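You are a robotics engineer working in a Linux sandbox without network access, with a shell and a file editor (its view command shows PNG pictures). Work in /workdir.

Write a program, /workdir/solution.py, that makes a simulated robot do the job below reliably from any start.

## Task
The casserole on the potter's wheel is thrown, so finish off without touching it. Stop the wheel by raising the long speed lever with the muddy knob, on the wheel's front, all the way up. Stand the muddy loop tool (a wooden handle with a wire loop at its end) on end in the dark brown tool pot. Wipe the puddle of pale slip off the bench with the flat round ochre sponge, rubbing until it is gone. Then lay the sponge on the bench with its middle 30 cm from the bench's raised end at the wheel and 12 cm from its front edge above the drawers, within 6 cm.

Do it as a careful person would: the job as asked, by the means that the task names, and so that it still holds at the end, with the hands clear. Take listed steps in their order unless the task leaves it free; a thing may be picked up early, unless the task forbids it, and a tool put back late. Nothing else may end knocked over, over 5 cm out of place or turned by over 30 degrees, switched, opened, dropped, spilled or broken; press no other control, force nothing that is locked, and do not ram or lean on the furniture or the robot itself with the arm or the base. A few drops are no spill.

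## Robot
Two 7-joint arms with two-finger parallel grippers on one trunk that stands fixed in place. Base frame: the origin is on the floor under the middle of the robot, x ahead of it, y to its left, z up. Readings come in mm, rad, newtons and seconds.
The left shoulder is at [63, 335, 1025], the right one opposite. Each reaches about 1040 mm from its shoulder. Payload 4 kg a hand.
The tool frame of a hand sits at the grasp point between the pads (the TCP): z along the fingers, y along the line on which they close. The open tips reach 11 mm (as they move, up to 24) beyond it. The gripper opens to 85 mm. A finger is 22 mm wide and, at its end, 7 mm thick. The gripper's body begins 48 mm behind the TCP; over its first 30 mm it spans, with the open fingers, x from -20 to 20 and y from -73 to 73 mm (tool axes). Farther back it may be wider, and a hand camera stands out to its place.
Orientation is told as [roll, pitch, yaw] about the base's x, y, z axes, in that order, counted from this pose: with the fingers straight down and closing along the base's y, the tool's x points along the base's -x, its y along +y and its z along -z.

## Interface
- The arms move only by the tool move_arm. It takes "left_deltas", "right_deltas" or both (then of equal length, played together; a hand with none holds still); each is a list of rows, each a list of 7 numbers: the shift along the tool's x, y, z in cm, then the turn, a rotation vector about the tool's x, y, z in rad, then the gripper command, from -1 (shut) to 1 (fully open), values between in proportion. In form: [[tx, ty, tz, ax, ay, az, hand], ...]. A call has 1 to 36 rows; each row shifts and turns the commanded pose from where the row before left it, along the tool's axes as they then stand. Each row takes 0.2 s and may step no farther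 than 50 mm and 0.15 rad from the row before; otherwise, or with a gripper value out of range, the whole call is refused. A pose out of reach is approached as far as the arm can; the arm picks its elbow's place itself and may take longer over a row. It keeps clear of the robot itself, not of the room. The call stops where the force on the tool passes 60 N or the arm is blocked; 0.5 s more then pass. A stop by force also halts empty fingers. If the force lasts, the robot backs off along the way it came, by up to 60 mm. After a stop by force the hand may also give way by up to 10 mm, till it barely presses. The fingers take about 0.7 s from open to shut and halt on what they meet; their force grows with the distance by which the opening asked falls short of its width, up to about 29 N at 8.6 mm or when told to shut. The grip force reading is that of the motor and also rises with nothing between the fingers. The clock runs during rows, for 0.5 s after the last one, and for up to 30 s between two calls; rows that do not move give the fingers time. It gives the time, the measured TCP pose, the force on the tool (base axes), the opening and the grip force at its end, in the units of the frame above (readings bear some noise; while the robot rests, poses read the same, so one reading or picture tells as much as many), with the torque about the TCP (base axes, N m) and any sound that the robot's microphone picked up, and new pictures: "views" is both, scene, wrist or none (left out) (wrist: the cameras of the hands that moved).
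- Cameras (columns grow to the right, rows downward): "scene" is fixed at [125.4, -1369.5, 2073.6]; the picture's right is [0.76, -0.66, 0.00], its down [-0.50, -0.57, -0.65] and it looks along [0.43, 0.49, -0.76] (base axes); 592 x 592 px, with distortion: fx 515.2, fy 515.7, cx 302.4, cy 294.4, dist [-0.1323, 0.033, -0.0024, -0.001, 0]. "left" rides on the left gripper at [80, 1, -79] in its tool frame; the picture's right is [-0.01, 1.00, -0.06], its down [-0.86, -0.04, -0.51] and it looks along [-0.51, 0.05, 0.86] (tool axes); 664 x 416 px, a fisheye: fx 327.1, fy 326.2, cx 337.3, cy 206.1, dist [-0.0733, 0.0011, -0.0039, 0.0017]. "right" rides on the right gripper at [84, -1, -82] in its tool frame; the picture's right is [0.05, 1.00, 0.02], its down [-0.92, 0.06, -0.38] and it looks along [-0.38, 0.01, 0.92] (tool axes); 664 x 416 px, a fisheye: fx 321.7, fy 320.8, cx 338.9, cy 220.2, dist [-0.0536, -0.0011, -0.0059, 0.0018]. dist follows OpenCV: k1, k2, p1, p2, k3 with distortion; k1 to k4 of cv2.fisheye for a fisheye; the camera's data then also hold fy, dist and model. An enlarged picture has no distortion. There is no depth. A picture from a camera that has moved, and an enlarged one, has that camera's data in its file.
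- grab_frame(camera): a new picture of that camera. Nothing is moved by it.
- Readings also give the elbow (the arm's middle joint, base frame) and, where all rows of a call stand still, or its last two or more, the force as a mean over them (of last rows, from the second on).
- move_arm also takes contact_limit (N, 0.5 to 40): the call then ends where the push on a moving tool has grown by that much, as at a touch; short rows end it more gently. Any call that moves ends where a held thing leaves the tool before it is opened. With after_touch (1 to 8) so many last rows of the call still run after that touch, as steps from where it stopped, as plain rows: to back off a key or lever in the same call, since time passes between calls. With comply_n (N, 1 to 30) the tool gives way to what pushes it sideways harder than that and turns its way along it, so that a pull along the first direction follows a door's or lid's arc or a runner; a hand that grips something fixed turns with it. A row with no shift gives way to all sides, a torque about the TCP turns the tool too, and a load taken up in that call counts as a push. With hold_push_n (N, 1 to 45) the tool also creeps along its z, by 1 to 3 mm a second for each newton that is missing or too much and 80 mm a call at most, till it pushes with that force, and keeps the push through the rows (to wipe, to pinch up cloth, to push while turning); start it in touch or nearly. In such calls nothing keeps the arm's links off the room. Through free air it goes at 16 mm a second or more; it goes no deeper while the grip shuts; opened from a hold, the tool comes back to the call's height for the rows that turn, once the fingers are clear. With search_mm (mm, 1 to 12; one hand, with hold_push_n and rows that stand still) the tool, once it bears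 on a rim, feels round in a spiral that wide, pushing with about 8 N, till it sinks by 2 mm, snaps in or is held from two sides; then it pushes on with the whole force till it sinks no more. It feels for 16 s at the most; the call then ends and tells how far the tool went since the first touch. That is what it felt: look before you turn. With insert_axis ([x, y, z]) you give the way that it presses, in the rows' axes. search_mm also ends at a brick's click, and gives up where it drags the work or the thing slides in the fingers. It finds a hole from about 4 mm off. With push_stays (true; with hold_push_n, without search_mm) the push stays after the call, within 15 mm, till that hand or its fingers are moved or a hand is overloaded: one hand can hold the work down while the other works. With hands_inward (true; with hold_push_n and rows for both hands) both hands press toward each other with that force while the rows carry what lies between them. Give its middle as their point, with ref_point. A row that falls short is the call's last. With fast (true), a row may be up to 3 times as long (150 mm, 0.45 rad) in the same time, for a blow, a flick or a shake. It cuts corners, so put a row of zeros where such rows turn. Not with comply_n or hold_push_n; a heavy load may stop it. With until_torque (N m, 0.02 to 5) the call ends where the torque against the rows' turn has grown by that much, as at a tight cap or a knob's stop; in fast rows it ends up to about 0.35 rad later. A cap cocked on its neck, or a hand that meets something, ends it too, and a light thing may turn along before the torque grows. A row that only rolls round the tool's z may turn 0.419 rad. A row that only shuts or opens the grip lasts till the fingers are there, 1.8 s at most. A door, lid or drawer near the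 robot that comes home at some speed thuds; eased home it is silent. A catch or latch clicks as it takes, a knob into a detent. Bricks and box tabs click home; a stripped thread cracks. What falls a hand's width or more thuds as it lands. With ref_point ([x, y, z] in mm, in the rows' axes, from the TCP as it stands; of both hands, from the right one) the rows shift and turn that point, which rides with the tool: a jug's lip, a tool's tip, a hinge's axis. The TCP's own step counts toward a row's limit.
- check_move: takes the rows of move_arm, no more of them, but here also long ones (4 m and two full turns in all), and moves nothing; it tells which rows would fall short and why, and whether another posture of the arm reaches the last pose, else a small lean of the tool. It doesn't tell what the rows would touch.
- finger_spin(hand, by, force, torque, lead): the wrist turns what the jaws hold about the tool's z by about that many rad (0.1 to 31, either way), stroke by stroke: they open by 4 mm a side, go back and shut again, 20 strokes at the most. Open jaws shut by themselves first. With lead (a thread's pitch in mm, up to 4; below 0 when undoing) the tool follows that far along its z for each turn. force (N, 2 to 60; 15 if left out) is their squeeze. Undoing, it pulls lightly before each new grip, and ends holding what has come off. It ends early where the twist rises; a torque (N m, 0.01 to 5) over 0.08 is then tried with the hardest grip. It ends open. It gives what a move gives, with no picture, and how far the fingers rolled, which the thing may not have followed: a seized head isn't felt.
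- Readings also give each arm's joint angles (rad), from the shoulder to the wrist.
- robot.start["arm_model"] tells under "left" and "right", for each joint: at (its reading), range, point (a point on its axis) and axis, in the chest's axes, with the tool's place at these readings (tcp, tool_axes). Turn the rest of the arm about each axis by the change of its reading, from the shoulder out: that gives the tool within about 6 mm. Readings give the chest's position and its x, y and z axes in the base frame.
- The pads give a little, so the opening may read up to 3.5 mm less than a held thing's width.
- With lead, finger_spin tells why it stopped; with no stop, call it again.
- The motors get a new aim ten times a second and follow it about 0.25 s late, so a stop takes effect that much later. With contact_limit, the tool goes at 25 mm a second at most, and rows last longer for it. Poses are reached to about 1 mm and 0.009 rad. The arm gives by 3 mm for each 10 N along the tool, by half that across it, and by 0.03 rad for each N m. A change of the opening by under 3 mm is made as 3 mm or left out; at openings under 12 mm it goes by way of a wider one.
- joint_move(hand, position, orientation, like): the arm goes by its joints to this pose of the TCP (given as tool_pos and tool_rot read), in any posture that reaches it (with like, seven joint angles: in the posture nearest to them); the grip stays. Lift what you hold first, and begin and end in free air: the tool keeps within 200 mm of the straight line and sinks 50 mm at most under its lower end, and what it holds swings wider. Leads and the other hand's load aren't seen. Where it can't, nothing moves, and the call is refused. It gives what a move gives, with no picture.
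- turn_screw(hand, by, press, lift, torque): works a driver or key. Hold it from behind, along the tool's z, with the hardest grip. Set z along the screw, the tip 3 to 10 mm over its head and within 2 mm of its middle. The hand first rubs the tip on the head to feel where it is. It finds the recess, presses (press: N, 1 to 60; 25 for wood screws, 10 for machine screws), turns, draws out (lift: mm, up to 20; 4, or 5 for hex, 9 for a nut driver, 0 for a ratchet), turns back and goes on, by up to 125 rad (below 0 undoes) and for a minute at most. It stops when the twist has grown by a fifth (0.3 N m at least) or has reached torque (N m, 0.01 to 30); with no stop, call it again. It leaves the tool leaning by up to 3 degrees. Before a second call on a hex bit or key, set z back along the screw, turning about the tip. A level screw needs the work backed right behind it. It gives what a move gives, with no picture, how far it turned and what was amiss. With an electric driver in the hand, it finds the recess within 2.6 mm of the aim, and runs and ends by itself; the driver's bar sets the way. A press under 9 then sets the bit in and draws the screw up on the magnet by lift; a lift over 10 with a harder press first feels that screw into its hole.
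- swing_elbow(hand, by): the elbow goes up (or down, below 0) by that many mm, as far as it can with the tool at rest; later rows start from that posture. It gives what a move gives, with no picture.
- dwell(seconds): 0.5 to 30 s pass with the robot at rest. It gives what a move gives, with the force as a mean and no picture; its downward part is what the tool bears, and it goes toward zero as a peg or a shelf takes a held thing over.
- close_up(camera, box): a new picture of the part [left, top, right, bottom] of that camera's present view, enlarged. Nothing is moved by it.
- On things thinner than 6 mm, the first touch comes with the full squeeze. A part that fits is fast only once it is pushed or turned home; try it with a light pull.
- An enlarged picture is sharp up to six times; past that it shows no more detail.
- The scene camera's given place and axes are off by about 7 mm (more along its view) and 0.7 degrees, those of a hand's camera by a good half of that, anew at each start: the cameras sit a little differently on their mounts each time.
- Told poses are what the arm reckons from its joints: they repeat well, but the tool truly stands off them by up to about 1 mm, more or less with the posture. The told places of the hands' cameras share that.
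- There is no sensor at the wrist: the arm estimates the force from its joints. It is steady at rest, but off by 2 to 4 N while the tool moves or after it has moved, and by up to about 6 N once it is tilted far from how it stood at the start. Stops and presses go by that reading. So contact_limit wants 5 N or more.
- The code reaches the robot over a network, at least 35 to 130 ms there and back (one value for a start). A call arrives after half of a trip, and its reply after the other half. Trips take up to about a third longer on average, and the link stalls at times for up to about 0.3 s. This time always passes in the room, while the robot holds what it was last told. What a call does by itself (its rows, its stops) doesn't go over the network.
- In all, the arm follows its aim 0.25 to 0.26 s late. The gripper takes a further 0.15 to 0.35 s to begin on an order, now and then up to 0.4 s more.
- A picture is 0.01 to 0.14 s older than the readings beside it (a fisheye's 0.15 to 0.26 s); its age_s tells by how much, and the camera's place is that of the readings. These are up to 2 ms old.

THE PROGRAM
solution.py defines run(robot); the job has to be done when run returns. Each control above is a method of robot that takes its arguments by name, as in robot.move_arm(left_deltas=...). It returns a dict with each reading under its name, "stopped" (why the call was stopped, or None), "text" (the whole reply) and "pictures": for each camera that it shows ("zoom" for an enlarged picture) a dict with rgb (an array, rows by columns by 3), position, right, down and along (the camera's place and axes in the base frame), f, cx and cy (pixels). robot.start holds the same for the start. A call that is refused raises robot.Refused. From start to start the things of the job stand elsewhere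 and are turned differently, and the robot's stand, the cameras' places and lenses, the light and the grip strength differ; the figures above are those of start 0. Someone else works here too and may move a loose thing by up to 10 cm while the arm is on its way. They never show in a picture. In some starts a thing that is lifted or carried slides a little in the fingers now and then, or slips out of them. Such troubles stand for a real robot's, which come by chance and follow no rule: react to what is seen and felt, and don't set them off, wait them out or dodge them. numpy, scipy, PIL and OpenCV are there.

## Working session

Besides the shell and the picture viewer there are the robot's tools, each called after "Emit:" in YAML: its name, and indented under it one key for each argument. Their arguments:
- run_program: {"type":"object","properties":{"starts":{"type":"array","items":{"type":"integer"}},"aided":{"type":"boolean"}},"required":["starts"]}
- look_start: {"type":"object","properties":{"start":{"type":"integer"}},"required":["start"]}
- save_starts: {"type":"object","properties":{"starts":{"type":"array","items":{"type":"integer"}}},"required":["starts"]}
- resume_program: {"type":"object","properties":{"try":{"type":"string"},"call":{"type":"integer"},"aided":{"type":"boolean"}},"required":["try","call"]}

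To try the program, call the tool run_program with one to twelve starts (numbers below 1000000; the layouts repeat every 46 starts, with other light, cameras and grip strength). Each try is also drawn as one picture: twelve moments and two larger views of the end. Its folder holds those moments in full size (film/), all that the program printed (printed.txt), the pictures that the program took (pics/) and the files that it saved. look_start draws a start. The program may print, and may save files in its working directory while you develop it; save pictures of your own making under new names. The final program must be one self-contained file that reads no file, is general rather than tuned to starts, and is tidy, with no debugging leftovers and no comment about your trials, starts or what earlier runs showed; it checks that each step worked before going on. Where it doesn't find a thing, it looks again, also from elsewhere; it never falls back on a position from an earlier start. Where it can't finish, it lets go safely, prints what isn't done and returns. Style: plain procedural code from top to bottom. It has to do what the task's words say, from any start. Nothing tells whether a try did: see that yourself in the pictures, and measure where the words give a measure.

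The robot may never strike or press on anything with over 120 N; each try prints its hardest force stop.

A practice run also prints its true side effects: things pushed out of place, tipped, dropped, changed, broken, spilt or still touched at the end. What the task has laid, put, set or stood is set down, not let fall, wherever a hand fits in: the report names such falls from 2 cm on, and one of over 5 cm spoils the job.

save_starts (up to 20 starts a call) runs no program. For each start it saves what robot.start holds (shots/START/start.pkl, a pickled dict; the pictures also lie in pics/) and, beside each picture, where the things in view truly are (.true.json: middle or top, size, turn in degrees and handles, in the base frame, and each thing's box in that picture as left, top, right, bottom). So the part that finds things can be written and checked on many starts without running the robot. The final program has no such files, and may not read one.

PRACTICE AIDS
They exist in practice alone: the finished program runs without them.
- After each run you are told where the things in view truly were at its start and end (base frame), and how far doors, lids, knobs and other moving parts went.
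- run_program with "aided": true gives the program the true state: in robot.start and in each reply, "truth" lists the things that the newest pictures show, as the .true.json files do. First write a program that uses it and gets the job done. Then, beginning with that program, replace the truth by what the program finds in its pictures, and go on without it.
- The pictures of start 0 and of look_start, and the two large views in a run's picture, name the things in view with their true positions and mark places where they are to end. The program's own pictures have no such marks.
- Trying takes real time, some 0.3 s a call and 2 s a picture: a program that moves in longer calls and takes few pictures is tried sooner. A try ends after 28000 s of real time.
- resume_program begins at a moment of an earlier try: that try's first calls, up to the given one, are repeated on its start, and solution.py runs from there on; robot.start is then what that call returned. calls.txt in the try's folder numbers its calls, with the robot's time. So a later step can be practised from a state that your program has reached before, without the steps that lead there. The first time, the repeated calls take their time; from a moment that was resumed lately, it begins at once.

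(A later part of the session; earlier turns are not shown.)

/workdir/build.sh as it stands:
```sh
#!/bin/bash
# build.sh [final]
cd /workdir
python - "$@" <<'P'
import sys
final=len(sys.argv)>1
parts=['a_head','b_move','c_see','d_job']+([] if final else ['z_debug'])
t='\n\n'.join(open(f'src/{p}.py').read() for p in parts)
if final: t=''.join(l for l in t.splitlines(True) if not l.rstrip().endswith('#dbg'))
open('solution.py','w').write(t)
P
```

```bash
cd /workdir && cat src/d_job.py
```

```text
# ---------------------------------------------------------------- looking

def look_at(job, what, place, distance, slant=0.0):
    """Point a hand's camera at a place, about `slant` off the vertical, and take a picture.

    A hand that holds something looks past it to one side.
    """
    aims = [[-0.2, 0.66, 0.72], [-0.2, -0.66, 0.72]] if len(job["load"]) else [[-0.28, 0, 0.96]]
    routes, costs = [], []
    headings, tilts = np.arange(-120, 121, 15) * DEG, np.arange(6, 60, 10) * DEG
    for heading, tilt, aim in product(headings, tilts, aims):
        T = shift(place) @ facing(heading, tilt) @ shift(-CAMERA - distance * np.array(aim))
        sight = unit(apply(T, CAMERA) - place)
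        cost = 2 * abs(np.arccos(min(1.0, sight[2])) - slant) + 0.2 * abs(heading)
        if job["pot"] is not None and place[2] < POT_HEIGHT:
            passing = place[:2] + np.outer([50, 100, 150], sight[:2] / sight[2])
            cost += max(0, 3 - norm(passing - job["pot"]).min() / 50)
        if len(job["load"]):
            held = apply(T, job["load"][:, :3].mean(0, keepdims=True))
            cost += held[0, 2] / 60 + 1.5 * (not sponge_fits(job, held[:, :2])[0])
        routes.append([T])
        costs.append(cost)
    hand, _ = approach(job, what, routes, costs, SQUEEZED if len(job["load"]) else OPEN)
    return picture(job, hand)


def seek(job, what, find, height, distance, views):
    """Find a thing from right above it: (finding, view).

    The search begins where these views show it and goes on from all over the bench.
    """
    def middle(found):
        return np.append(np.atleast_2d(found).mean(0)[:2], height)

    hints = (find(job, view) for view in views)
    looks = [(middle(hint), 0.0) for hint in hints if hint is not None][:1]
    looks += [(np.array([x, y, height]), slant * DEG) for x, y, slant in SWEEP]
    for place, slant in looks:
        for far in (distance + 60 * (slant > 0), distance):
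            view = look_at(job, what, place, far, slant)
            found = find(job, view)
            print("  seek", what, place, view["camera"], None if found is None else middle(found), job.get("dbg"))  #dbg
            if found is None:
                break
            if norm(middle(found) - place) < 60:
                return found, view
            place = middle(found)
    raise Mishap(what + " was not found")


def locate_bench(job):
    """Find the bench's frame from both hands' cameras, high beside the trunk."""
    start = job["robot"].start
    for hand in HANDS:
        rest(job, hand)
        if job["attempt"]:
            nod = np.append(toward(2.4 * job["attempt"]), 0)
            move(job, hand, [pose(job, hand) @ turn(nod, 20 * DEG)])
    for hand in HANDS:
        shot = picture(job, hand)
        job["survey"].append((hand, dict(job["now"], pictures={hand: shot["shot"]})))
        job["camera_error"][hand] = camera_error(hand, [start, job["survey"][-1][1]])
    views = survey(job)
    rough = search_bench(job, views + [make_view(job, start["pictures"]["scene"], "scene")])
    frame, seen = fit_bench(dict(job, bench=rough), views)
    print("bench", seen, tb(job, frame))  #dbg
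    if seen < 0.78:
        raise Mishap("the bench was not found")
    job["bench"] = frame
    if job["attempt"]:
        for hand in HANDS:
            rest(job, hand)


def survey(job):
    """The hands' views of the whole work place, the latest first."""
    return [make_view(dict(job, now=reply, load=NO_LOAD), reply["pictures"][hand], hand)
            for hand, reply in job["survey"][::-1]]


def touch_bench(job, spot):
    """The height at which the finger tips meet something at this spot."""
    choices = list(product(np.arange(-90, 91, 15) * DEG, np.array([0, 10, 20, 30]) * DEG))
    lows = [tips_at(spot, facing(*choice), AROUND_TOOL, 20) for choice in choices]
    routes = [[raised(T, 170), T] for T in lows]
    hand, index = approach(job, "the bench", routes, [3 * tilt for _, tilt in choices], AROUND_TOOL)
    high, low = routes[index]
    job["width"][hand] = AROUND_TOOL
    creep(job, hand, [low])
    touched = move(job, hand, [shift(-42 * Z) @ low], 1.5, contact_limit=7)
    height = lowest_tip(pose(job, hand), opening(job, hand))
    print("  touch", spot, touched, height, job["now"][hand + "_contact_force"])  #dbg
    move(job, hand, [low])
    job["width"][hand] = OPEN
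    go(job, hand, [high])
    if not touched:
        raise Mishap("the bench was not felt")
    return height


def feel_bench(job):
    """Touch the bench till the two lowest spots agree on its height, and fit its frame anew."""
    view = look_at(job, "the bench", np.array([190, -270, 0]), 400)
    views = [view] + survey(job)
    sightings = (find_pot(job, view) for view in views)
    job["pot"] = next((pot for pot in sightings if pot is not None), None)
    line = find_tool(job, view)
    used, heights = [] if line is None else [apply(lying(line), 25 * X)[:2]], []
    while len(heights) < 2 or heights[1] - heights[0] > 2.5 + 0.5 * job["attempt"]:
        if len(heights) == 4:
            raise Mishap("the touches on the bench do not agree")
        used.append(find_bare_spot(job, view, used))
        heights = sorted(heights + [touch_bench(job, used[-1])])
    job["bench"] = job["bench"] @ shift(np.mean(heights[:2]) * Z)
    job["bench"], _ = fit_bench(job, views)
    job["overview"] = view
    print("bench felt", _, tb(job, job["bench"]))  #dbg


# ---------------------------------------------------------------- holding and letting go

def take(job, hand, frame, balls):
    """Note what the hand now holds (balls in the thing's frame) and where it took it."""
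    held = np.linalg.inv(pose(job, hand)) @ frame
    job["load"] = np.array([[*apply(held, ball[:3]), *ball[3:]] for ball in balls])
    job["taken_at"] = pose(job, hand)
    return held


def set_down(job, poses, costs):
    """Lay what the busy hand holds on the bench, with the hand at one of these poses."""
    width = OPEN if job["width"][job["busy"]] == SQUEEZED else AROUND_TOOL
    routes = [[shift(45 * Z) @ T, T] for T in poses]
    hand, index = approach(job, "a place on the bench", routes, costs, width)
    go(job, hand, [shift(6 * Z) @ poses[index]], 15)
    move(job, hand, [poses[index]], 3, contact_limit=10)
    let_go(job, hand, width)


def let_go(job, hand, width):
    """Open the fingers on the bench, slip them off backward and lift them."""
    ease_fingers(job, hand, width)
    job["load"] = NO_LOAD
    T = pose(job, hand)
    back = unit(np.cross(T[:3, 1], Z))
    move(job, hand, [shift(15 * back + 3 * Z) @ T, shift(20 * back + 32 * Z) @ T], 6)
    move(job, hand, [raised(pose(job, hand), 170)])
    job["width"][hand] = OPEN


def back_off(job):
    """After a mishap, put back what is still held and bring the hand into the clear."""
    hand = job["busy"]
    if hand is None:
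        return
    if len(job["load"]) and still_held(job, hand):
        job["handicap"][hand] += 1
        move(job, hand, [raised(pose(job, hand), 60 if job["pot_filled"] else 290)], 20)
        try:
            set_down(job, [job["taken_at"]], [0.0])
        except Mishap:
            if still_held(job, hand):
                move(job, hand, [raised(job["taken_at"], pose(job, hand)[2, 3])])
                move(job, hand, [job["taken_at"]], 5, contact_limit=10)
            let_go(job, hand, OPEN)
        return
    job["load"] = NO_LOAD
    T = pose(job, hand) @ shift(-50 * Z)
    if T[2, 3] < 200:
        move(job, hand, [T, raised(T, 200)], 25)
    set_fingers(job, hand, OPEN)


def still_held(job, hand):
    job["now"] = job["robot"].dwell(seconds=0.5)
    print("  held?", opening(job, hand), job["now"][hand + "_gripper_force"])  #dbg
    if job["width"][hand] == SQUEEZED:
        return job["now"][hand + "_gripper_force"] > 1.2
    return opening(job, hand) > 4


# ---------------------------------------------------------------- the lever

def under_knob(pivot, angle, dip, skew, below=0.0, back=0.0):
    """The pose with the sides of the nearly shut fingers under the knob."""
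    knob = shift(pivot) @ turn(X, angle) @ shift(KNOB_MIDDLE * Y)
    fingers = facing(0, np.pi / 2 - dip) @ turn(X, skew)
    return knob @ fingers @ shift([-KNOB_RADIUS - 11 - below, 0, -2 - back])


def lever_route(pivot, angle, dip, skew):
    """Down before the wheel, in under the knob, up with it, and out again."""
    lookout = shift([-10, 0, 130]) @ under_knob(pivot, angle, dip + 15 * DEG, skew, 0, 110)
    return [raised(lookout, 170), lookout,
            under_knob(pivot, angle, dip, skew, 12, 65),
            under_knob(pivot, angle, dip, skew, 12),
            under_knob(pivot, LEVER_UP + 4 * DEG, dip, skew),
            under_knob(pivot, LEVER_UP, dip, skew, 12, 65)]


def raise_lever(job):
    """Lift the speed lever by its knob till its stop is felt, and see that it stays there."""
    lever = find_lever(job, survey(job), LEVER_MOUNT, 15)
    if lever is None or job["attempt"] % 3 == 2:
        views = [look_at(job, "the lever", LEVER_MOUNT + 130 * Y, 480, slant * DEG)
                 for slant in (30, 50)]
        lever = find_lever(job, views, LEVER_MOUNT, 20)
    if lever is None:
        raise Mishap("the lever was not found")
    pivot, angle = lever
    print("far lever", pivot, angle / DEG, tl(job, pivot))  #dbg
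    choices = list(product(np.array([15, 25, 35, 45, 52, 58]) * DEG, np.arange(-50, 51, 10) * DEG))
    routes = [lever_route(pivot, angle, *choice) for choice in choices]
    costs = [7 * (dip - 22 * DEG) ** 2 + skew ** 2 for dip, skew in choices]
    hand, index = approach(job, "the lever", routes, costs, NEARLY_SHUT)
    way, (high, lookout, ready, _, _, aside) = choices[index], routes[index]
    go(job, hand, [lookout], 30)
    views = [picture(job, hand)]
    job["width"][hand] = NEARLY_SHUT
    go(job, hand, [ready], 25)
    lever = find_lever(job, views + [picture(job, hand)], pivot, 12)
    if lever is None:
        raise Mishap("the lever was not seen from near by")
    pivot, angle = lever
    print("lever", hand, np.array(way) / DEG, pivot, angle / DEG, tl(job, pivot))  #dbg
    go(job, hand, [under_knob(pivot, angle, *way, 12)], 15)
    arc = np.linspace(angle, max(angle, LEVER_UP - 6 * DEG), 4)
    move(job, hand, [under_knob(pivot, a, *way, 2) for a in arc], 7)
    up, beyond = (under_knob(pivot, LEVER_UP + more * DEG, *way) for more in (0, 8))
    touched = move(job, hand, [up, beyond], 3, contact_limit=min(40, 12 + 8 * job["attempt"]))
    held_back = touched or not arrived(job, hand, beyond)
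    print("  push", touched, held_back, job["now"][hand + "_contact_force"])  #dbg
    move(job, hand, [under_knob(pivot, LEVER_UP - (1 if touched else 6) * DEG, *way, 12)], 10)
    go(job, hand, [aside], 15)
    lever = find_lever(job, [picture(job, hand)], pivot, 0)
    print("  lever after", None if lever is None else lever[1] / DEG, tl(job, pivot))  #dbg
    job["width"][hand] = OPEN
    go(job, hand, [lookout, high], 30)
    if not held_back or lever is None or lever[1] < LEVER_UP - 2.5 * DEG:
        raise Mishap("the lever is not at its upper stop")


# ---------------------------------------------------------------- the loop tool

def tool_grip(along, heading, tilt, cant):
    """A grip on the lying handle: the hand's pose in the frame of the loop tool."""
    attitude = turn(X, cant) @ facing(heading, tilt)
    return shift(-HANDLE_RADIUS * Z) @ tips_at([along, 0], attitude, 2 * HANDLE_RADIUS, 0.3)


def in_pot(job, grip):
    """The hand's poses that stand the tool on its loop in the pot, and their costs.

    The handle leans toward the far side of the rim, and has only a short way to sink against it.
    """
    poses, costs = [], []
    leans = np.array([4, 9, 14]) * DEG
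    for heading, lean, gap in product(np.arange(-180, 180, 15) * DEG, leans, (0, 5, 10)):
        floor = shift([*job["pot"], POT_FLOOR + gap]) @ turn(Z, heading)
        foot = shift(((POT_HEIGHT - POT_FLOOR) * lean - 17) * X) @ turn(Y, np.pi / 2 - lean)
        poses.append(floor @ foot @ shift((HANDLE_LENGTH / 2 - TOOL_LENGTH) * X) @ grip)
        costs.append(0.15 * gap + 3 * abs(lean - leans[1]))
    return np.array(poses), np.array(costs)


def end_grips(job):
    """Grips on the handle's end, and for each hand their costs on the way into the pot."""
    grips, costs = [], []
    for lean, cant in product(np.arange(-8, 33, 8) * DEG, np.arange(-12, 13, 6) * DEG):
        grips.append(tool_grip(17 + 14 * lean - HANDLE_LENGTH / 2, np.pi, -lean, cant))
        poses, own = in_pot(job, grips[-1])
        own = own + 2 * abs(lean - 24 * DEG) + 6 * abs(cant)
        costs.append([min(own + 8 * unease(job, hand, poses, NEARLY_SHUT) ** 3) for hand in HANDS])
    return np.array(grips), np.array(costs)


def pick_tool(job, line, grips, costs):
    """Lift the tool with one of these grips: (hand, grip's index).

    The hand may come down askew, so that the closing fingers turn the tool.
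    """
    pads = 16 * Z
    choices, routes, totals = list(product(range(len(grips)), np.arange(-30, 31, 15) * DEG)), [], []
    for index, skew in choices:
        pivot = shift(apply(grips[index], pads))
        turned = lying(line) @ pivot @ turn(Z, skew) @ np.linalg.inv(pivot)
        gap = norm(apply(turned, TOOL_BALLS[:, :3])[:, :2] - job["pot"]).min() - POT_RADIUS
        routes.append([shift(height * Z) @ turned @ grips[index] for height in (130, 0.5)])
        totals.append(costs[index] + abs(skew) * (4 if gap > 25 else 100))
    hand, choice = approach(job, "the loop tool", routes, np.transpose(totals), AROUND_TOOL)
    index, T = choices[choice][0], routes[choice][-1]
    print("tool grip", hand, index, "lean", index // 5 * 8 - 8, "cant", index % 5 * 6 - 12, "skew %.0f" % (choices[choice][1] / DEG))  #dbg
    job["width"][hand] = AROUND_TOOL
    for height in (55, 22, -0.5):
        creep(job, hand, [shift(height * Z) @ T])
        if not tool_stays(job, picture(job, hand), line):
            print("  stays not", job["dbg"], tt(job, line))  #dbg
            raise Mishap("the loop tool has moved")
        print("  stays", job["dbg"], tt(job, line))  #dbg
    set_fingers(job, hand, 0)
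    print("  width", opening(job, hand), job["now"][hand + "_contact_force"])  #dbg
    if abs(opening(job, hand) - 2 * HANDLE_RADIUS) > 5:
        let_go(job, hand, AROUND_TOOL)
        raise Mishap("the fingers missed the handle")
    take(job, hand, pose(job, hand) @ np.linalg.inv(grips[index]), TOOL_BALLS)
    go(job, hand, [shift(15 * Z) @ T], 8)
    inward = grid(range(0, 151, 30), range(-80, 81, 40), [25]).reshape(-1, 3)
    near_edge = np.maximum(0, 130 - T[0, 3] - inward[:, 0])
    approach(job, "the middle of the bench", [[shift(way) @ T] for way in inward],
             near_edge / 30 + norm(inward) / 200, NEARLY_SHUT)
    return hand, index


def lay_tool_handy(job, grip, ends, costs):
    """Lay the held tool in the open, turned so that a hand gets at the end of its handle."""
    lines = grid([80, 130], range(-400, -139, 65), np.arange(0, 360, 30) * DEG).reshape(-1, 3)
    places = np.array([lying(line) for line in lines])
    toil = [(own + 8 * unease(job, hand, shift(2 * Z) @ places[:, None] @ ends, AROUND_TOOL)).min(1)
            + job["handicap"][hand] for hand, own in zip(HANDS, costs.T)]
    room = np.minimum(200, norm(lines[:, :2] - job["pot"]))
    set_down(job, places @ grip, np.minimum(*toil) - room / 100)


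def pot_stays(job):
    """False if the scene camera sees the pot elsewhere than when it last saw it."""
    scene = make_view(job, job["robot"].start["pictures"]["scene"], "scene")
    scene = close_up(job, scene, [*job["pot"], POT_HEIGHT], 190)
    seen, before = find_pot(job, scene, share=0.9), job["pot_in_scene"]
    print("  scene pot", seen, job["dbg"])  #dbg
    if seen is None or norm(seen - job["pot"]) > 150:
        return True
    job["pot_in_scene"] = seen
    return before is None or norm(seen - before) < 12


def way_to_pot(job, hand, grip):
    """Turn the tool upright, low over the bench if that can be: the poses into the pot, or None."""
    poses, costs = in_pot(job, grip)
    beside = [(0, 0, 150), *grid([-45, 0], [120, 180, -120], [30]).reshape(-1, 3)]
    routes = [[shift(off) @ T, shift([*off[:2], 150]) @ T, shift(150 * Z) @ T, T]
              for off, T in product(beside, poses)]
    costs = [cost + off[2] / 60 + max(0, 190 - job["pot"][0] - off[0]) / 100
             for off, cost in product(beside, costs)]
    try:
        _, index = approach(job, "the pot", routes, costs, NEARLY_SHUT)
    except Mishap:
        if not still_held(job, hand):
            raise
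        job["handicap"][hand] += 2
        return None
    print("in pot", beside[index // len(poses)], index % len(poses), "%.1f" % costs[index], th(job, hand, grip))  #dbg
    return routes[index][1:]


def lower_into_pot(job, hand, route):
    """Carry the tool over the pot, stand it on the pot's floor and let go."""
    *carry, standing = route
    go(job, hand, carry, 25)
    if not pot_stays(job):
        raise Mishap("the pot has moved")
    move(job, hand, [standing], 5, contact_limit=8)
    gap = pose(job, hand)[2, 3] - standing[2, 3]
    print("  lowered", gap, job["now"]["stopped"], job["now"][hand + "_contact_force"])  #dbg
    if not still_held(job, hand):
        raise Mishap("the loop tool slipped out")
    if gap > 40 or not pot_beneath(job, picture(job, hand)):
        raise Mishap("the loop tool did not go into the pot")
    set_fingers(job, hand, 30)
    job["load"] = NO_LOAD
    T = pose(job, hand) @ shift(-45 * Z)
    move(job, hand, [T], 10)
    job["width"][hand] = OPEN
    move(job, hand, [shift(90 * Z) @ T])


def look_into_pot(job, views):
    """Find the pot, and note whether the tool stands in it."""
    job["pot_filled"] = True
    job["pot"], view = seek(job, "the pot", find_pot, POT_HEIGHT, 250, views)
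    job["pot_filled"] = job["taken_at"] is not None and pot_holds_tool(job, view)
    print("pot", job["pot"], job["pot_filled"], tp(job, "brown tool pot", job["pot"]))  #dbg
    return view


def stand_tool(job):
    view = look_into_pot(job, [job["overview"]] + survey(job))
    if job["pot_filled"]:
        return
    job["pot_in_scene"] = None
    pot_stays(job)
    line, _ = seek(job, "the loop tool", find_tool, 0, 300, [])
    print("tool", line, tt(job, line))  #dbg
    if not pot_stays(job):
        raise Mishap("the pot has moved")
    ends, costs = end_grips(job)
    others = list(product((-20, 20), (0, np.pi), np.arange(-40, 41, 20) * DEG))
    grips = [*ends, *(tool_grip(*other, 0) for other in others)]
    makeshift = [[7 + abs(tilt)] * 2 for _, _, tilt in others]
    hand, index = pick_tool(job, line, grips, np.vstack([costs, makeshift]))
    route = way_to_pot(job, hand, ends[index]) if index < len(ends) else None
    if route is None:
        lay_tool_handy(job, grips[index], ends, costs)
        raise Mishap("the loop tool had to be laid down for a better grip")
    lower_into_pot(job, hand, route)
    look_into_pot(job, [view])
    if not job["pot_filled"]:
        raise Mishap("the loop tool is not in the pot")


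# ---------------------------------------------------------------- the sponge

def sponge_grip(place, heading, tilt, width, height, back=0.0):
    """The sponge is as wide as the open fingers, so they take it behind its middle."""
    return tips_at(place - (20 + back) * toward(heading), facing(heading, tilt), width, height)


def sponge_fits(job, places):
    """Whether the sponge on the bench at these places is clear of the pot and the other things."""
    others = np.minimum(box_distance(KEEP_OUT[1:], np.pad(places, ((0, 0), (0, 1)))), places[:, 0])
    return np.minimum(others, norm(places - job["pot"]) - POT_RADIUS - 8) > SPONGE_RADIUS + 4


def strokes(job, hand, slip, heading, tilt):
    """Strokes to and fro over the slip, as far as they are free: (poses, shortfall to 1)."""
    T = sponge_grip(np.zeros(2), heading, tilt, SQUEEZED, 1.5)
    middle, half = (slip[:, 0].max() + slip[:, 0].min()) / 2, max(18, np.ptp(slip[:, 0]) / 2 - 7)
    poses, off = [], np.full(len(slip), np.inf)
    for x in np.linspace(middle + half, middle - half, int(2 * half / 23) + 2):
        across = slip[np.abs(slip[:, 0] - x) < 30, 1]
        if len(across) == 0:
            continue
        first, last = across.min() - 16, across.max() + 16
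        places = grid([x], np.arange(first - 48, last + 49, 4))[0]
        lane, y = np.array([shift(place) @ T for place in places]), places[:, 1]
        free = (sponge_fits(job, places) & (stretch(job, hand, lane) < 0.8)
                & (crowding(job, lane, hand_balls(SQUEEZED)) < 0.5))
        runs, near = ndimage.label(free)[0], (y > first - 20) & (y < last + 20)
        if (free & near).any():
            run = runs == np.argmax(np.bincount(runs[free & near]))
            run &= (y >= min(first, y[run].max() - 32)) & (y <= max(last, y[run].min() + 32))
            poses += list(lane[run][[0, -1] if len(poses) % 4 else [-1, 0]])
            off = np.minimum(off, norm(slip[:, None] - places[run]).min(1))
    return poses or [shift(slip.mean(0)) @ T] * 2, np.interp(off, [14, 40], [0, 1]).mean() ** 0.5


def pick_sponge(job, place, slip):
    """Take the sponge in a way that lets it get at the slip: (hand, tilt)."""
    tilts = np.arange(12, 55, 6) * DEG
    toil = {(hand, tilt): min(strokes(job, hand, slip[::3], heading, tilt - PRESSES[0])[1]
                             for heading in HEADINGS[::3])
            for hand in HANDS for tilt in tilts}
    choices = list(product(HEADINGS, tilts))
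    routes = [[raised(sponge_grip(place, *choice, OPEN, 32, 14), 130),
               sponge_grip(place, *choice, OPEN, 4, 12),
               sponge_grip(place, *choice, OPEN, 4)] for choice in choices]
    costs = [[2 * tilt + 10 * toil[hand, tilt] for _, tilt in choices] for hand in HANDS]
    hand, index = approach(job, "the sponge", routes, costs, OPEN)
    way = choices[index]
    creep(job, hand, [sponge_grip(place, *way, OPEN, 32, 14)])
    seen = find_sponge(job, picture(job, hand))
    print("sponge grip", hand, np.array(way) / DEG, toil[hand, way[1]], seen, job["dbg"], tp(job, "muddy round sponge", place))  #dbg
    if seen is not None and norm(seen - place) > 10:
        raise Mishap("the sponge has moved")
    place = place if seen is None else seen
    low = np.interp(way[1], [18 * DEG, 42 * DEG], [4, 1])
    go(job, hand, [sponge_grip(place, *way, OPEN, height, back)
                   for height, back in ((32, 14), (low, 12), (low, -6))], 7)
    ease_fingers(job, hand, SQUEEZED)
    if not still_held(job, hand):
        let_go(job, hand, OPEN)
        raise Mishap("the fingers missed the sponge")
    middles = np.vstack([(SPONGE_RADIUS - 12) * circle(12), 14 * circle(4)])
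    take(job, hand, shift([*place + 4 * toward(way[0]), SPONGE_HEIGHT / 2]),
         [[*middle, 14, 5] for middle in middles])
    go(job, hand, [shift(30 * Z) @ pose(job, hand)], 10)
    return hand, way[1]


def rub(job, hand, slip, tilt):
    """Rub over the slip lane by lane, and back again with the turns at the other ends."""
    paths, missed = zip(*[strokes(job, hand, slip, heading, tilt) for heading in HEADINGS])
    routes = [[shift(35 * Z) @ path[0], *path[:2], *path[-2:]] for path in paths]
    _, index = approach(job, "the puddle", routes, 15 * np.array(missed), SQUEEZED)
    path = paths[index]
    print("rub", HEADINGS[index] / DEG, missed[index], len(path), ts(job, hand))  #dbg
    back = [T for first in range(len(path) - 2, -1, -2) for T in path[first:first + 2]]
    stopped = move(job, hand, path[:1], 10) or move(job, hand, path[1:] + back, 18)
    print("  rubbed", job["now"][hand + "_contact_force"], ts(job, hand))  #dbg
    stopped = stopped or move(job, hand, routes[index][:1], 15)
    if stopped or not still_held(job, hand):
        raise Mishap(stopped or "the sponge slipped out")


def slip_left(job):
    """Look at where the puddle was, till all of that is seen: the places still under slip."""
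    cells = BENCH_CELLS[::4, ::4]
    away = KDTree(job["puddle"]).query(cells[..., :2])[0]
    unseen, slip = away < 4, np.zeros(away.shape, bool)
    for slant in (0, 35 * DEG, 55 * DEG):
        middle = cells[unseen].mean(0)
        view = look_at(job, "the wiped place", middle, 240 if len(job["load"]) else 300, slant)
        view = close_up(job, view, middle, 120)
        slip |= find_slip(job, view)[::4, ::4] & (away < 25)
        colours = sample(job, view, cells)
        glare = ndimage.binary_opening(colours[..., 2] > 250, iterations=3)
        unseen &= np.isnan(colours[..., 0]) | glare
        print("  slip left", 16 * slip.sum(), "unseen", 16 * unseen.sum(), cells[slip][::max(1, slip.sum() // 4), :2].tolist())  #dbg
        if unseen.sum() < 10:
            break
    return cells[slip, :2]


def lay_sponge(job, tilt):
    """Lay the sponge as near its place as the pot allows."""
    rings = [radius * circle(1 + radius // 3) for radius in (0, 16, 32, 46)]
    places = SPONGE_GOAL + np.vstack(rings)[:, :2]
    choices = list(product(places[sponge_fits(job, places)], HEADINGS))
    if not choices:
        raise Mishap("the sponge's place is not free")
    set_down(job, [sponge_grip(place, heading, tilt, SQUEEZED, 3) for place, heading in choices],
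             [norm(place - SPONGE_GOAL) / 12 for place, _ in choices])


def wipe_and_lay(job):
    """Rub till no slip is seen, lay the sponge at its place, and look at both once more."""
    if job["puddle"] is None:
        views = [job["overview"]] + survey(job)
        puddle, job["overview"] = seek(job, "the puddle", find_puddle, 0, 330, views)
        job["puddle"] = job["slip"] = puddle[::17]
    place, _ = seek(job, "the sponge", find_sponge, 0, 280, [job["overview"]] + survey(job))
    hand, tilt = pick_sponge(job, place, job["puddle"])
    for press in PRESSES:
        if len(job["slip"]) == 0:
            break
        rub(job, hand, job["slip"], tilt - press)
        job["slip"] = slip_left(job)
    lay_sponge(job, tilt)
    job["overview"] = look_at(job, "the sponge", np.append(SPONGE_GOAL, 0), 300)
    place = find_sponge(job, job["overview"])
    print("laid", place, job["dbg"], tp(job, "muddy round sponge", SPONGE_GOAL))  #dbg
    if place is None or norm(place - SPONGE_GOAL) > 55:
        raise Mishap("the sponge is not at its place")
    job["slip"] = slip_left(job)
    if len(job["slip"]) > min(6, 2 * job["attempt"]):
        raise Mishap("some slip is left")


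# ---------------------------------------------------------------- the job

def run(robot):
    job = {"robot": robot, "now": robot.start, "attempt": 0, "bench": np.eye(4),
           "busy": None, "width": dict.fromkeys(HANDS, OPEN), "load": NO_LOAD,
           "camera_error": dict.fromkeys(HANDS, np.zeros(3)),
           "survey": [(hand, robot.start) for hand in HANDS],
           "pot": None, "pot_filled": False, "puddle": None, "taken_at": None}
    steps = [(locate_bench, None), (raise_lever, "stop the wheel"), (feel_bench, None),
             (stand_tool, "stand the loop tool in the pot"),
             (wipe_and_lay, "wipe up the slip and lay the sponge at its place")]
    while steps and job["attempt"] < ATTEMPTS:
        if job["attempt"] == 0:
            job["handicap"] = dict.fromkeys(HANDS, 0.0)
        try:
            steps[0][0](job)
            steps, job["attempt"] = steps[1:], 0
        except (Mishap, robot.Refused) as mishap:
            print("The attempt failed:", mishap)
            back_off(job)
            job["attempt"] += 1
    if job["busy"]:
        rest(job, job["busy"])
    print("Not done: " + "; ".join(words for _, words in steps if words) if steps else "Done.")
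```

```bash
cd /workdir && ./build.sh final && wc -l solution.py && grep -n -i "dbg\|truth\|open(\|pickle\|imwrite\|imread" solution.py; awk 'length>100' solution.py | wc -l; python -m pyflakes solution.py 2>&1 | head; python -c "import solution; print('ok')"; grep -n "print(" solution.py; cp solution.py my/final_v1.py
```

```text
1469 solution.py
0
python3.13: No module named pyflakes
ok
1464:            print("The attempt failed:", mishap)
1469:    print("Not done: " + "; ".join(words for _, words in steps if words) if steps else "Done.")
```

Emit:
run_program:
  starts: [34,35,36,37,38,39,40,41,42,43,44,45]
  aided: false

```text
start 34: the program ran to its end; ended at 251 s after 121 calls; force stops 0; side effects: none; picture: runs/029_start34/film.png
truly, at the start (base frame, mm): wheel speed lever middle [548.0, 229.0, 543.0], turned to 20.0 degrees (shut 0.0, open 30.0); muddy loop tool middle [380.0, -235.0, 723.0], turned -34.0 degrees; brown tool pot middle [546.0, -326.0, 773.0], turned 117.0 degrees; muddy round sponge middle [635.0, -33.0, 727.0]; pottery bench top [694.0, -629.0, 716.0], turned -86.0 degrees
truly, at the end (base frame, mm): wheel speed lever middle [548.0, 223.0, 557.0], turned to 0.0 degrees (shut 0.0, open 30.0); muddy loop tool middle [547.0, -341.0, 785.0], turned 94.0 degrees; brown tool pot middle [546.0, -326.0, 773.0], turned 117.0 degrees; muddy round sponge middle [439.0, -261.0, 727.0]; pottery bench top [694.0, -629.0, 716.0], turned -86.0 degrees
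truly, parts that move: wheel speed lever turns from 0 (shut) to 30 (open) degrees: 20 at the start, -0 to 20 on the way, 0 at the end; wheel head turns from 0 (shut) to 360 (open) degrees: 21521.3 at the start, 21521.3 to 29342.7 on the way, 29342.7 at the end; wheel power switch turns from 0 (shut) to 24 (open) degrees: 24 at the start, 24 to 24 on the way, 24 at the end; wheel reverse switch turns from 0 (shut) to 24 (open) degrees: -0 at the start, -0 to -0 on the way, -0 at the end; calliper leg turns from 0 (shut) to 70 (open) degrees: 0 at the start, 0 to 0 on the way, 0 at the end; banding wheel top turns from 0 (shut) to 360 (open) degrees: -0 at the start, -0 to -0 on the way, -0 at the end; top bench drawer slides from 0 (shut) to 360 (open) mm: 0 at the start, 0 to 0 on the way, 0 at the end; middle bench drawer slides from 0 (shut) to 360 (open) mm: 0 at the start, 0 to 0 on the way, 0 at the end
Done.

start 35: the program ran to its end; ended at 274 s after 131 calls; force stops 0; side effects: none; picture: runs/029_start35/film.png
truly, at the start (base frame, mm): wheel speed lever middle [698.0, -83.0, 535.0], turned to 20.0 degrees (shut 0.0, open 30.0); muddy loop tool middle [512.0, -542.0, 715.0], turned 99.0 degrees; brown tool pot middle [663.0, -678.0, 765.0], turned 102.0 degrees; muddy round sponge middle [761.0, -352.0, 719.0]; pottery bench top [764.0, -950.0, 707.0], turned -92.0 degrees; middle-sized clay ball middle [798.0, -581.0, 738.0]
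truly, at the end (base frame, mm): wheel speed lever middle [698.0, -88.0, 548.0], turned to 0.0 degrees (shut 0.0, open 30.0); muddy loop tool middle [680.0, -686.0, 778.0], turned 142.0 degrees; brown tool pot middle [663.0, -678.0, 765.0], turned 102.0 degrees; muddy round sponge middle [548.0, -557.0, 719.0]; pottery bench top [764.0, -950.0, 707.0], turned -92.0 degrees
truly, parts that move: wheel speed lever turns from 0 (shut) to 30 (open) degrees: 20 at the start, -0 to 20 on the way, 0 at the end; wheel head turns from 0 (shut) to 360 (open) degrees: 33158.8 at the start, 33158.8 to 41246.7 on the way, 41246.7 at the end; wheel power switch turns from 0 (shut) to 24 (open) degrees: 24 at the start, 24 to 24 on the way, 24 at the end; wheel reverse switch turns from 0 (shut) to 24 (open) degrees: -0 at the start, -0 to -0 on the way, -0 at the end; calliper leg turns from 0 (shut) to 70 (open) degrees: 0 at the start, 0 to 0 on the way, 0 at the end; top bench drawer slides from 0 (shut) to 360 (open) mm: 0 at the start, 0 to 0 on the way, 0 at the end; middle bench drawer slides from 0 (shut) to 360 (open) mm: 0 at the start, 0 to 0 on the way, 0 at the end; banding wheel top turns from 0 (shut) to 360 (open) degrees: -0 at the start, -0 to -0 on the way, -0 at the end
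The attempt failed: the loop tool has moved
Done.

start 36: the program ran to its end; ended at 245 s after 117 calls; force stops 0; side effects: none; picture: runs/029_start36/film.png
truly, at the start (base frame, mm): wheel speed lever middle [493.0, 241.0, 540.0], turned to 20.0 degrees (shut 0.0, open 30.0); muddy loop tool middle [277.0, -227.0, 720.0], turned -149.0 degrees; brown tool pot middle [471.0, -287.0, 770.0], turned -138.0 degrees; muddy round sponge middle [562.0, -26.0, 724.0]; pottery bench top [580.0, -624.0, 712.0], turned -90.0 degrees; middle-sized clay ball middle [605.0, -254.0, 743.0]; wet clay dab middle [529.0, 44.0, 725.0]; pointed wooden rib middle [622.0, -90.0, 715.0], turned -90.0 degrees; plaster block middle [692.0, -174.0, 729.0], turned -42.0 degrees; wet clay casserole middle [706.0, 305.0, 760.0]; small clay ball middle [722.0, -280.0, 740.0]; small clay lump middle [677.0, -70.0, 726.0]; dry clay crumb middle [559.0, 232.0, 640.0], turned -70.0 degrees; dry clay crumb middle [560.0, 263.0, 634.0], turned -90.0 degrees; dry clay crumb middle [605.0, 174.0, 634.0], turned -14.0 degrees; muddy throwing bat middle [706.0, 305.0, 680.0], turned -54.0 degrees
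truly, at the end (base frame, mm): wheel speed lever middle [493.0, 236.0, 553.0], turned to 0.0 degrees (shut 0.0, open 30.0); muddy loop tool middle [482.0, -303.0, 783.0], turned 127.0 degrees; brown tool pot middle [471.0, -287.0, 770.0], turned -138.0 degrees; muddy round sponge middle [357.0, -242.0, 724.0]; pottery bench top [580.0, -624.0, 712.0], turned -90.0 degrees
truly, parts that move: wheel speed lever turns from 0 (shut) to 30 (open) degrees: 20 at the start, -0 to 20 on the way, 0 at the end; banding wheel top turns from 0 (shut) to 360 (open) degrees: -0 at the start, -0 to -0 on the way, -0 at the end; wheel head turns from 0 (shut) to 360 (open) degrees: 21581 at the start, 21581 to 29374.5 on the way, 29374.5 at the end; wheel power switch turns from 0 (shut) to 24 (open) degrees: 24 at the start, 24 to 24 on the way, 24 at the end; wheel reverse switch turns from 0 (shut) to 24 (open) degrees: -0 at the start, -0 to -0 on the way, -0 at the end; calliper leg turns from 0 (shut) to 70 (open) degrees: 0 at the start, 0 to 0 on the way, 0 at the end
Done.

start 37: the program ran to its end; ended at 296 s after 146 calls; force stops 0; side effects: none; picture: runs/029_start37/film.png
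truly, at the start (base frame, mm): wheel speed lever middle [687.0, 9.0, 533.0], turned to 20.0 degrees (shut 0.0, open 30.0); muddy loop tool middle [473.0, -480.0, 713.0], turned 37.0 degrees; brown tool pot middle [641.0, -542.0, 763.0], turned -94.0 degrees; muddy round sponge middle [746.0, -260.0, 717.0]; pottery bench top [740.0, -859.0, 706.0], turned -93.0 degrees
truly, at the end (base frame, mm): wheel speed lever middle [687.0, 4.0, 547.0], turned to 0.0 degrees (shut 0.0, open 30.0); muddy loop tool middle [661.0, -546.0, 776.0], turned 171.0 degrees; brown tool pot middle [641.0, -542.0, 763.0], turned -94.0 degrees; muddy round sponge middle [526.0, -467.0, 717.0]; pottery bench top [740.0, -859.0, 706.0], turned -93.0 degrees
truly, parts that move: wheel speed lever turns from 0 (shut) to 30 (open) degrees: 20 at the start, -0 to 20 on the way, 0 at the end; wheel head turns from 0 (shut) to 360 (open) degrees: 33715.8 at the start, 33715.8 to 41602 on the way, 41602 at the end; wheel power switch turns from 0 (shut) to 24 (open) degrees: 24 at the start, 24 to 24 on the way, 24 at the end; wheel reverse switch turns from 0 (shut) to 24 (open) degrees: -0 at the start, -0 to -0 on the way, -0 at the end; calliper leg turns from 0 (shut) to 70 (open) degrees: 0 at the start, 0 to 0 on the way, 0 at the end; top bench drawer slides from 0 (shut) to 360 (open) mm: 0 at the start, 0 to 0 on the way, 0 at the end; banding wheel top turns from 0 (shut) to 360 (open) degrees: -0 at the start, -0 to -0 on the way, -0 at the end; middle bench drawer slides from 0 (shut) to 360 (open) mm: 0 at the start, 0 to 0 on the way, 0 at the end
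The attempt failed: stopped in row 4 (right hand): the held thing left the tool; the commanded pose is now the measured one
Done.

start 38: the program ran to its end; ended at 266 s after 135 calls; force stops 0; side effects: none; picture: runs/029_start38/film.png
truly, at the start (base frame, mm): wheel speed lever middle [642.0, 61.0, 542.0], turned to 20.0 degrees (shut 0.0, open 30.0); muddy loop tool middle [533.0, -444.0, 722.0], turned -125.0 degrees; brown tool pot middle [675.0, -474.0, 772.0], turned -6.0 degrees; muddy round sponge middle [741.0, -196.0, 726.0]; pottery bench top [828.0, -789.0, 714.0], turned -84.0 degrees
truly, at the end (base frame, mm): wheel speed lever middle [643.0, 56.0, 555.0], turned to 0.0 degrees (shut 0.0, open 30.0); muddy loop tool middle [691.0, -466.0, 784.0], turned -153.0 degrees; brown tool pot middle [675.0, -474.0, 772.0], turned -6.0 degrees; muddy round sponge middle [558.0, -438.0, 726.0]; pottery bench top [828.0, -789.0, 714.0], turned -84.0 degrees
truly, parts that move: wheel speed lever turns from 0 (shut) to 30 (open) degrees: 20 at the start, -0 to 20 on the way, 0 at the end; wheel head turns from 0 (shut) to 360 (open) degrees: 26188.5 at the start, 26188.5 to 34018.1 on the way, 34018.1 at the end; wheel power switch turns from 0 (shut) to 24 (open) degrees: 24 at the start, 24 to 24 on the way, 24 at the end; wheel reverse switch turns from 0 (shut) to 24 (open) degrees: -0 at the start, -0 to -0 on the way, -0 at the end; calliper leg turns from 0 (shut) to 70 (open) degrees: 0 at the start, 0 to 0 on the way, 0 at the end; top bench drawer slides from 0 (shut) to 360 (open) mm: 0 at the start, 0 to 0 on the way, 0 at the end; middle bench drawer slides from 0 (shut) to 360 (open) mm: 0 at the start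, 0 to 0 on the way, 0 at the end; banding wheel top turns from 0 (shut) to 360 (open) degrees: -0 at the start, -0 to -0 on the way, -0 at the end
The attempt failed: the loop tool has moved
Done.

start 39: the program ran to its end; ended at 261 s after 127 calls; force stops 0; side effects: none; picture: runs/029_start39/film.png
truly, at the start (base frame, mm): wheel speed lever middle [756.0, -481.0, 549.0], turned to 20.0 degrees (shut 0.0, open 30.0); muddy loop tool middle [285.0, -659.0, 729.0], turned 152.0 degrees; brown tool pot middle [293.0, -858.0, 779.0], turned -146.0 degrees; muddy round sponge middle [606.0, -713.0, 733.0]; pottery bench top [177.0, -1131.0, 722.0], turned -138.0 degrees
truly, at the end (base frame, mm): wheel speed lever middle [752.0, -485.0, 562.0], turned to 1.0 degrees (shut 0.0, open 30.0); muddy loop tool middle [309.0, -847.0, 792.0], turned -142.0 degrees; brown tool pot middle [293.0, -858.0, 779.0], turned -146.0 degrees; muddy round sponge middle [304.0, -704.0, 733.0]; pottery bench top [177.0, -1131.0, 722.0], turned -138.0 degrees
truly, parts that move: wheel speed lever turns from 0 (shut) to 30 (open) degrees: 20 at the start, -0 to 20 on the way, 1 at the end; wheel head turns from 0 (shut) to 360 (open) degrees: 29829.8 at the start, 29829.8 to 38142.2 on the way, 38142.2 at the end; wheel power switch turns from 0 (shut) to 24 (open) degrees: 24 at the start, 24 to 24 on the way, 24 at the end; wheel reverse switch turns from 0 (shut) to 24 (open) degrees: -0 at the start, -0 to -0 on the way, -0 at the end; calliper leg turns from 0 (shut) to 70 (open) degrees: 0 at the start, 0 to 0 on the way, 0 at the end; top bench drawer slides from 0 (shut) to 360 (open) mm: 0 at the start, 0 to 0 on the way, 0 at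 the end; banding wheel top turns from 0 (shut) to 360 (open) degrees: -0 at the start, -0 to -0 on the way, -0 at the end; middle bench drawer slides from 0 (shut) to 360 (open) mm: 0 at the start, 0 to 0 on the way, 0 at the end
The attempt failed: the loop tool has moved
Done.

start 40: the program ran to its end; ended at 256 s after 113 calls; force stops 0; side effects: none; picture: runs/029_start40/film.png
truly, at the start (base frame, mm): wheel speed lever middle [545.0, 200.0, 550.0], turned to 20.0 degrees (shut 0.0, open 30.0); muddy loop tool middle [796.0, -280.0, 730.0], turned -86.0 degrees; brown tool pot middle [910.0, -196.0, 780.0], turned 23.0 degrees; muddy round sponge middle [792.0, 77.0, 734.0]; pottery bench top [1256.0, -301.0, 722.0], turned -41.0 degrees
truly, at the end (base frame, mm): wheel speed lever middle [549.0, 196.0, 563.0], turned to 0.0 degrees (shut 0.0, open 30.0); muddy loop tool middle [930.0, -192.0, 793.0], turned -166.0 degrees; brown tool pot middle [910.0, -196.0, 780.0], turned 23.0 degrees; muddy round sponge middle [797.0, -220.0, 734.0]; pottery bench top [1256.0, -301.0, 722.0], turned -41.0 degrees
truly, parts that move: wheel speed lever turns from 0 (shut) to 30 (open) degrees: 20 at the start, -0 to 20 on the way, 0 at the end; wheel head turns from 0 (shut) to 360 (open) degrees: 28283.5 at the start, 28283.5 to 36583 on the way, 36583 at the end; wheel power switch turns from 0 (shut) to 24 (open) degrees: 24 at the start, 24 to 24 on the way, 24 at the end; wheel reverse switch turns from 0 (shut) to 24 (open) degrees: -0 at the start, -0 to -0 on the way, -0 at the end; calliper leg turns from 0 (shut) to 70 (open) degrees: 0 at the start, 0 to 0 on the way, 0 at the end; top bench drawer slides from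 0 (shut) to 360 (open) mm: 0 at the start, 0 to 0 on the way, 0 at the end; middle bench drawer slides from 0 (shut) to 360 (open) mm: 0 at the start, 0 to 0 on the way, 0 at the end; banding wheel top turns from 0 (shut) to 360 (open) degrees: -0 at the start, -0 to -0 on the way, -0 at the end
Done.

start 41: the program ran to its end; ended at 260 s after 115 calls; force stops 0; side effects: none; picture: runs/029_start41/film.png
truly, at the start (base frame, mm): wheel speed lever middle [816.0, -322.0, 545.0], turned to 20.0 degrees (shut 0.0, open 30.0); muddy loop tool middle [347.0, -624.0, 725.0], turned -122.0 degrees; brown tool pot middle [422.0, -758.0, 775.0], turned -60.0 degrees; muddy round sponge middle [696.0, -571.0, 729.0]; pottery bench top [323.0, -1039.0, 717.0], turned -131.0 degrees; middle-sized clay ball middle [581.0, -772.0, 748.0]; pointed wooden rib middle [700.0, -658.0, 720.0], turned -131.0 degrees; plaster block middle [709.0, -737.0, 734.0], turned -131.0 degrees; wet clay dab middle [717.0, -496.0, 730.0]
truly, at the end (base frame, mm): wheel speed lever middle [813.0, -326.0, 558.0], turned to 0.0 degrees (shut 0.0, open 30.0); muddy loop tool middle [420.0, -772.0, 786.0], turned 72.0 degrees; brown tool pot middle [422.0, -758.0, 775.0], turned -60.0 degrees; muddy round sponge middle [399.0, -598.0, 729.0]; pottery bench top [323.0, -1039.0, 717.0], turned -131.0 degrees
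truly, parts that move: wheel speed lever turns from 0 (shut) to 30 (open) degrees: 20 at the start, -0 to 20 on the way, 0 at the end; wheel head turns from 0 (shut) to 360 (open) degrees: 41367.7 at the start, 41367.7 to 49521.8 on the way, 49521.8 at the end; wheel power switch turns from 0 (shut) to 24 (open) degrees: 24 at the start, 24 to 24 on the way, 24 at the end; wheel reverse switch turns from 0 (shut) to 24 (open) degrees: -0 at the start, -0 to -0 on the way, -0 at the end; top bench drawer slides from 0 (shut) to 360 (open) mm: 0 at the start, 0 to 0 on the way, 0 at the end; calliper leg turns from 0 (shut) to 70 (open) degrees: 0 at the start, 0 to 0 on the way, 0 at the end; banding wheel top turns from 0 (shut) to 360 (open) degrees: -0 at the start, -0 to -0 on the way, -0 at the end; middle bench drawer slides from 0 (shut) to 360 (open) mm: 0 at the start, 0 to 0 on the way, 0 at the end
Done.

start 42: the program ran to its end; ended at 281 s after 142 calls; force stops 0; side effects: none; picture: runs/029_start42/film.png
truly, at the start (base frame, mm): wheel speed lever middle [876.0, -332.0, 542.0], turned to 20.0 degrees (shut 0.0, open 30.0); muddy loop tool middle [424.0, -564.0, 722.0], turned 98.0 degrees; brown tool pot middle [515.0, -683.0, 772.0], turned -140.0 degrees; muddy round sponge middle [755.0, -580.0, 726.0]; pottery bench top [381.0, -1048.0, 715.0], turned -131.0 degrees
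truly, at the end (base frame, mm): wheel speed lever middle [872.0, -336.0, 556.0], turned to 0.0 degrees (shut 0.0, open 30.0); muddy loop tool middle [530.0, -670.0, 785.0], turned -140.0 degrees; brown tool pot middle [515.0, -683.0, 772.0], turned -140.0 degrees; muddy round sponge middle [458.0, -592.0, 726.0]; pottery bench top [381.0, -1048.0, 715.0], turned -131.0 degrees
truly, parts that move: wheel speed lever turns from 0 (shut) to 30 (open) degrees: 20 at the start, -0 to 20 on the way, 0 at the end; wheel head turns from 0 (shut) to 360 (open) degrees: 31457.1 at the start, 31457.1 to 39816.4 on the way, 39816.4 at the end; wheel power switch turns from 0 (shut) to 24 (open) degrees: 24 at the start, 24 to 24 on the way, 24 at the end; wheel reverse switch turns from 0 (shut) to 24 (open) degrees: -0 at the start, -0 to -0 on the way, -0 at the end; calliper leg turns from 0 (shut) to 70 (open) degrees: 0 at the start, 0 to 0 on the way, 0 at the end; top bench drawer slides from 0 (shut) to 360 (open) mm: 0 at the start, 0 to 0 on the way, 0 at the end; middle bench drawer slides from 0 (shut) to 360 (open) mm: 0 at the start, 0 to 0 on the way, 0 at the end; banding wheel top turns from 0 (shut) to 360 (open) degrees: -0 at the start, -0 to -0 on the way, -0 at the end
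The attempt failed: the loop tool has moved
Done.

start 43: the program ran to its end; ended at 247 s after 115 calls; force stops 0; side effects: none; picture: runs/029_start43/film.png
truly, at the start (base frame, mm): wheel speed lever middle [762.0, -403.0, 547.0], turned to 20.0 degrees (shut 0.0, open 30.0); muddy loop tool middle [288.0, -643.0, 727.0], turned 41.0 degrees; brown tool pot middle [337.0, -781.0, 777.0], turned -152.0 degrees; muddy round sponge middle [625.0, -642.0, 731.0]; pottery bench top [220.0, -1083.0, 720.0], turned -135.0 degrees; wet clay dab middle [651.0, -569.0, 732.0]; pointed wooden rib middle [623.0, -730.0, 723.0], turned -135.0 degrees; middle-sized clay ball middle [497.0, -835.0, 751.0]; small clay lump middle [677.0, -755.0, 733.0]; dry clay scrap middle [693.0, -735.0, 725.0], turned -161.0 degrees; plaster block middle [635.0, -815.0, 737.0], turned -138.0 degrees
truly, at the end (base frame, mm): wheel speed lever middle [758.0, -407.0, 561.0], turned to 0.0 degrees (shut 0.0, open 30.0); muddy loop tool middle [350.0, -767.0, 790.0], turned -126.0 degrees; brown tool pot middle [337.0, -781.0, 777.0], turned -152.0 degrees; muddy round sponge middle [327.0, -650.0, 731.0]; pottery bench top [220.0, -1083.0, 720.0], turned -135.0 degrees
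truly, parts that move: wheel speed lever turns from 0 (shut) to 30 (open) degrees: 20 at the start, -0 to 20 on the way, 0 at the end; wheel head turns from 0 (shut) to 360 (open) degrees: 32207.9 at the start, 32207.9 to 40459 on the way, 40459 at the end; wheel power switch turns from 0 (shut) to 24 (open) degrees: 24 at the start, 24 to 24 on the way, 24 at the end; wheel reverse switch turns from 0 (shut) to 24 (open) degrees: -0 at the start, -0 to -0 on the way, -0 at the end; calliper leg turns from 0 (shut) to 70 (open) degrees: 0 at the start, 0 to 0 on the way, 0 at the end; top bench drawer slides from 0 (shut) to 360 (open) mm: 0 at the start, 0 to 0 on the way, 0 at the end; banding wheel top turns from 0 (shut) to 360 (open) degrees: -0 at the start, -0 to -0 on the way, -0 at the end; middle bench drawer slides from 0 (shut) to 360 (open) mm: 0 at the start, 0 to 0 on the way, 0 at the end
Done.

start 44: the program ran to its end; ended at 252 s after 114 calls; force stops 0; side effects: none; picture: runs/029_start44/film.png
truly, at the start (base frame, mm): wheel speed lever middle [605.0, 109.0, 534.0], turned to 20.0 degrees (shut 0.0, open 30.0); muddy loop tool middle [438.0, -338.0, 714.0], turned -10.0 degrees; brown tool pot middle [517.0, -447.0, 764.0], turned -5.0 degrees; muddy round sponge middle [661.0, -162.0, 718.0]; pottery bench top [650.0, -760.0, 707.0], turned -93.0 degrees; wet clay dab middle [632.0, -90.0, 720.0]
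truly, at the end (base frame, mm): wheel speed lever middle [605.0, 103.0, 548.0], turned to 0.0 degrees (shut 0.0, open 30.0); muddy loop tool middle [510.0, -434.0, 776.0], turned -74.0 degrees; brown tool pot middle [517.0, -447.0, 764.0], turned -5.0 degrees; muddy round sponge middle [443.0, -365.0, 718.0]; pottery bench top [650.0, -760.0, 707.0], turned -93.0 degrees
truly, parts that move: wheel speed lever turns from 0 (shut) to 30 (open) degrees: 20 at the start, -0 to 20 on the way, 0 at the end; wheel head turns from 0 (shut) to 360 (open) degrees: 23007.6 at the start, 23007.6 to 30902.2 on the way, 30902.2 at the end; wheel power switch turns from 0 (shut) to 24 (open) degrees: 24 at the start, 24 to 24 on the way, 24 at the end; wheel reverse switch turns from 0 (shut) to 24 (open) degrees: -0 at the start, -0 to -0 on the way, -0 at the end; calliper leg turns from 0 (shut) to 70 (open) degrees: 0 at the start, 0 to 0 on the way, 0 at the end; top bench drawer slides from 0 (shut) to 360 (open) mm: 0 at the start, 0 to 0 on the way, 0 at the end; middle bench drawer slides from 0 (shut) to 360 (open) mm: 0 at the start, 0 to 0 on the way, 0 at the end; banding wheel top turns from 0 (shut) to 360 (open) degrees: -0 at the start, -0 to -0 on the way, -0 at the end
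Done.

start 45: the program ran to its end; ended at 307 s after 191 calls; force stops 0; side effects: none; picture: runs/029_start45/film.png
truly, at the start (base frame, mm): wheel speed lever middle [618.0, 55.0, 535.0], turned to 20.0 degrees (shut 0.0, open 30.0); muddy loop tool middle [430.0, -443.0, 715.0], turned 153.0 degrees; brown tool pot middle [558.0, -491.0, 765.0], turned -96.0 degrees; muddy round sponge middle [662.0, -218.0, 719.0]; pottery bench top [626.0, -815.0, 708.0], turned -96.0 degrees; middle-sized clay ball middle [685.0, -449.0, 739.0]
truly, at the end (base frame, mm): wheel speed lever middle [617.0, 49.0, 549.0], turned to 0.0 degrees (shut 0.0, open 30.0); muddy loop tool middle [430.0, -443.0, 715.0], turned 153.0 degrees; brown tool pot middle [558.0, -491.0, 765.0], turned -96.0 degrees; muddy round sponge middle [662.0, -218.0, 719.0]; pottery bench top [626.0, -815.0, 708.0], turned -96.0 degrees
truly, parts that move: wheel speed lever turns from 0 (shut) to 30 (open) degrees: 20 at the start, -0 to 20 on the way, 0 at the end; wheel head turns from 0 (shut) to 360 (open) degrees: 32110.9 at the start, 32110.9 to 40152.6 on the way, 40152.6 at the end; wheel power switch turns from 0 (shut) to 24 (open) degrees: 24 at the start, 24 to 24 on the way, 24 at the end; wheel reverse switch turns from 0 (shut) to 24 (open) degrees: -0 at the start, -0 to -0 on the way, -0 at the end; calliper leg turns from 0 (shut) to 70 (open) degrees: 0 at the start, 0 to 0 on the way, 0 at the end; top bench drawer slides from 0 (shut) to 360 (open) mm: 0 at the start, 0 to 0 on the way, 0 at the end; middle bench drawer slides from 0 (shut) to 360 (open) mm: 0 at the start, 0 to 0 on the way, 0 at the end; banding wheel top turns from 0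 (shut) to 360 (open) degrees: -0 at the start, -0 to -0 on the way, -0 at the end
The attempt failed: the loop tool has moved
The attempt failed: the loop tool has moved
The attempt failed: the loop tool has moved
The attempt failed: the loop tool has moved
The attempt failed: the loop tool has moved
The attempt failed: the loop tool has moved
The attempt failed: the loop tool has moved
The attempt failed: the loop tool has moved
Not done: stand the loop tool in the pot; wipe up the slip and lay the sponge at its place
```

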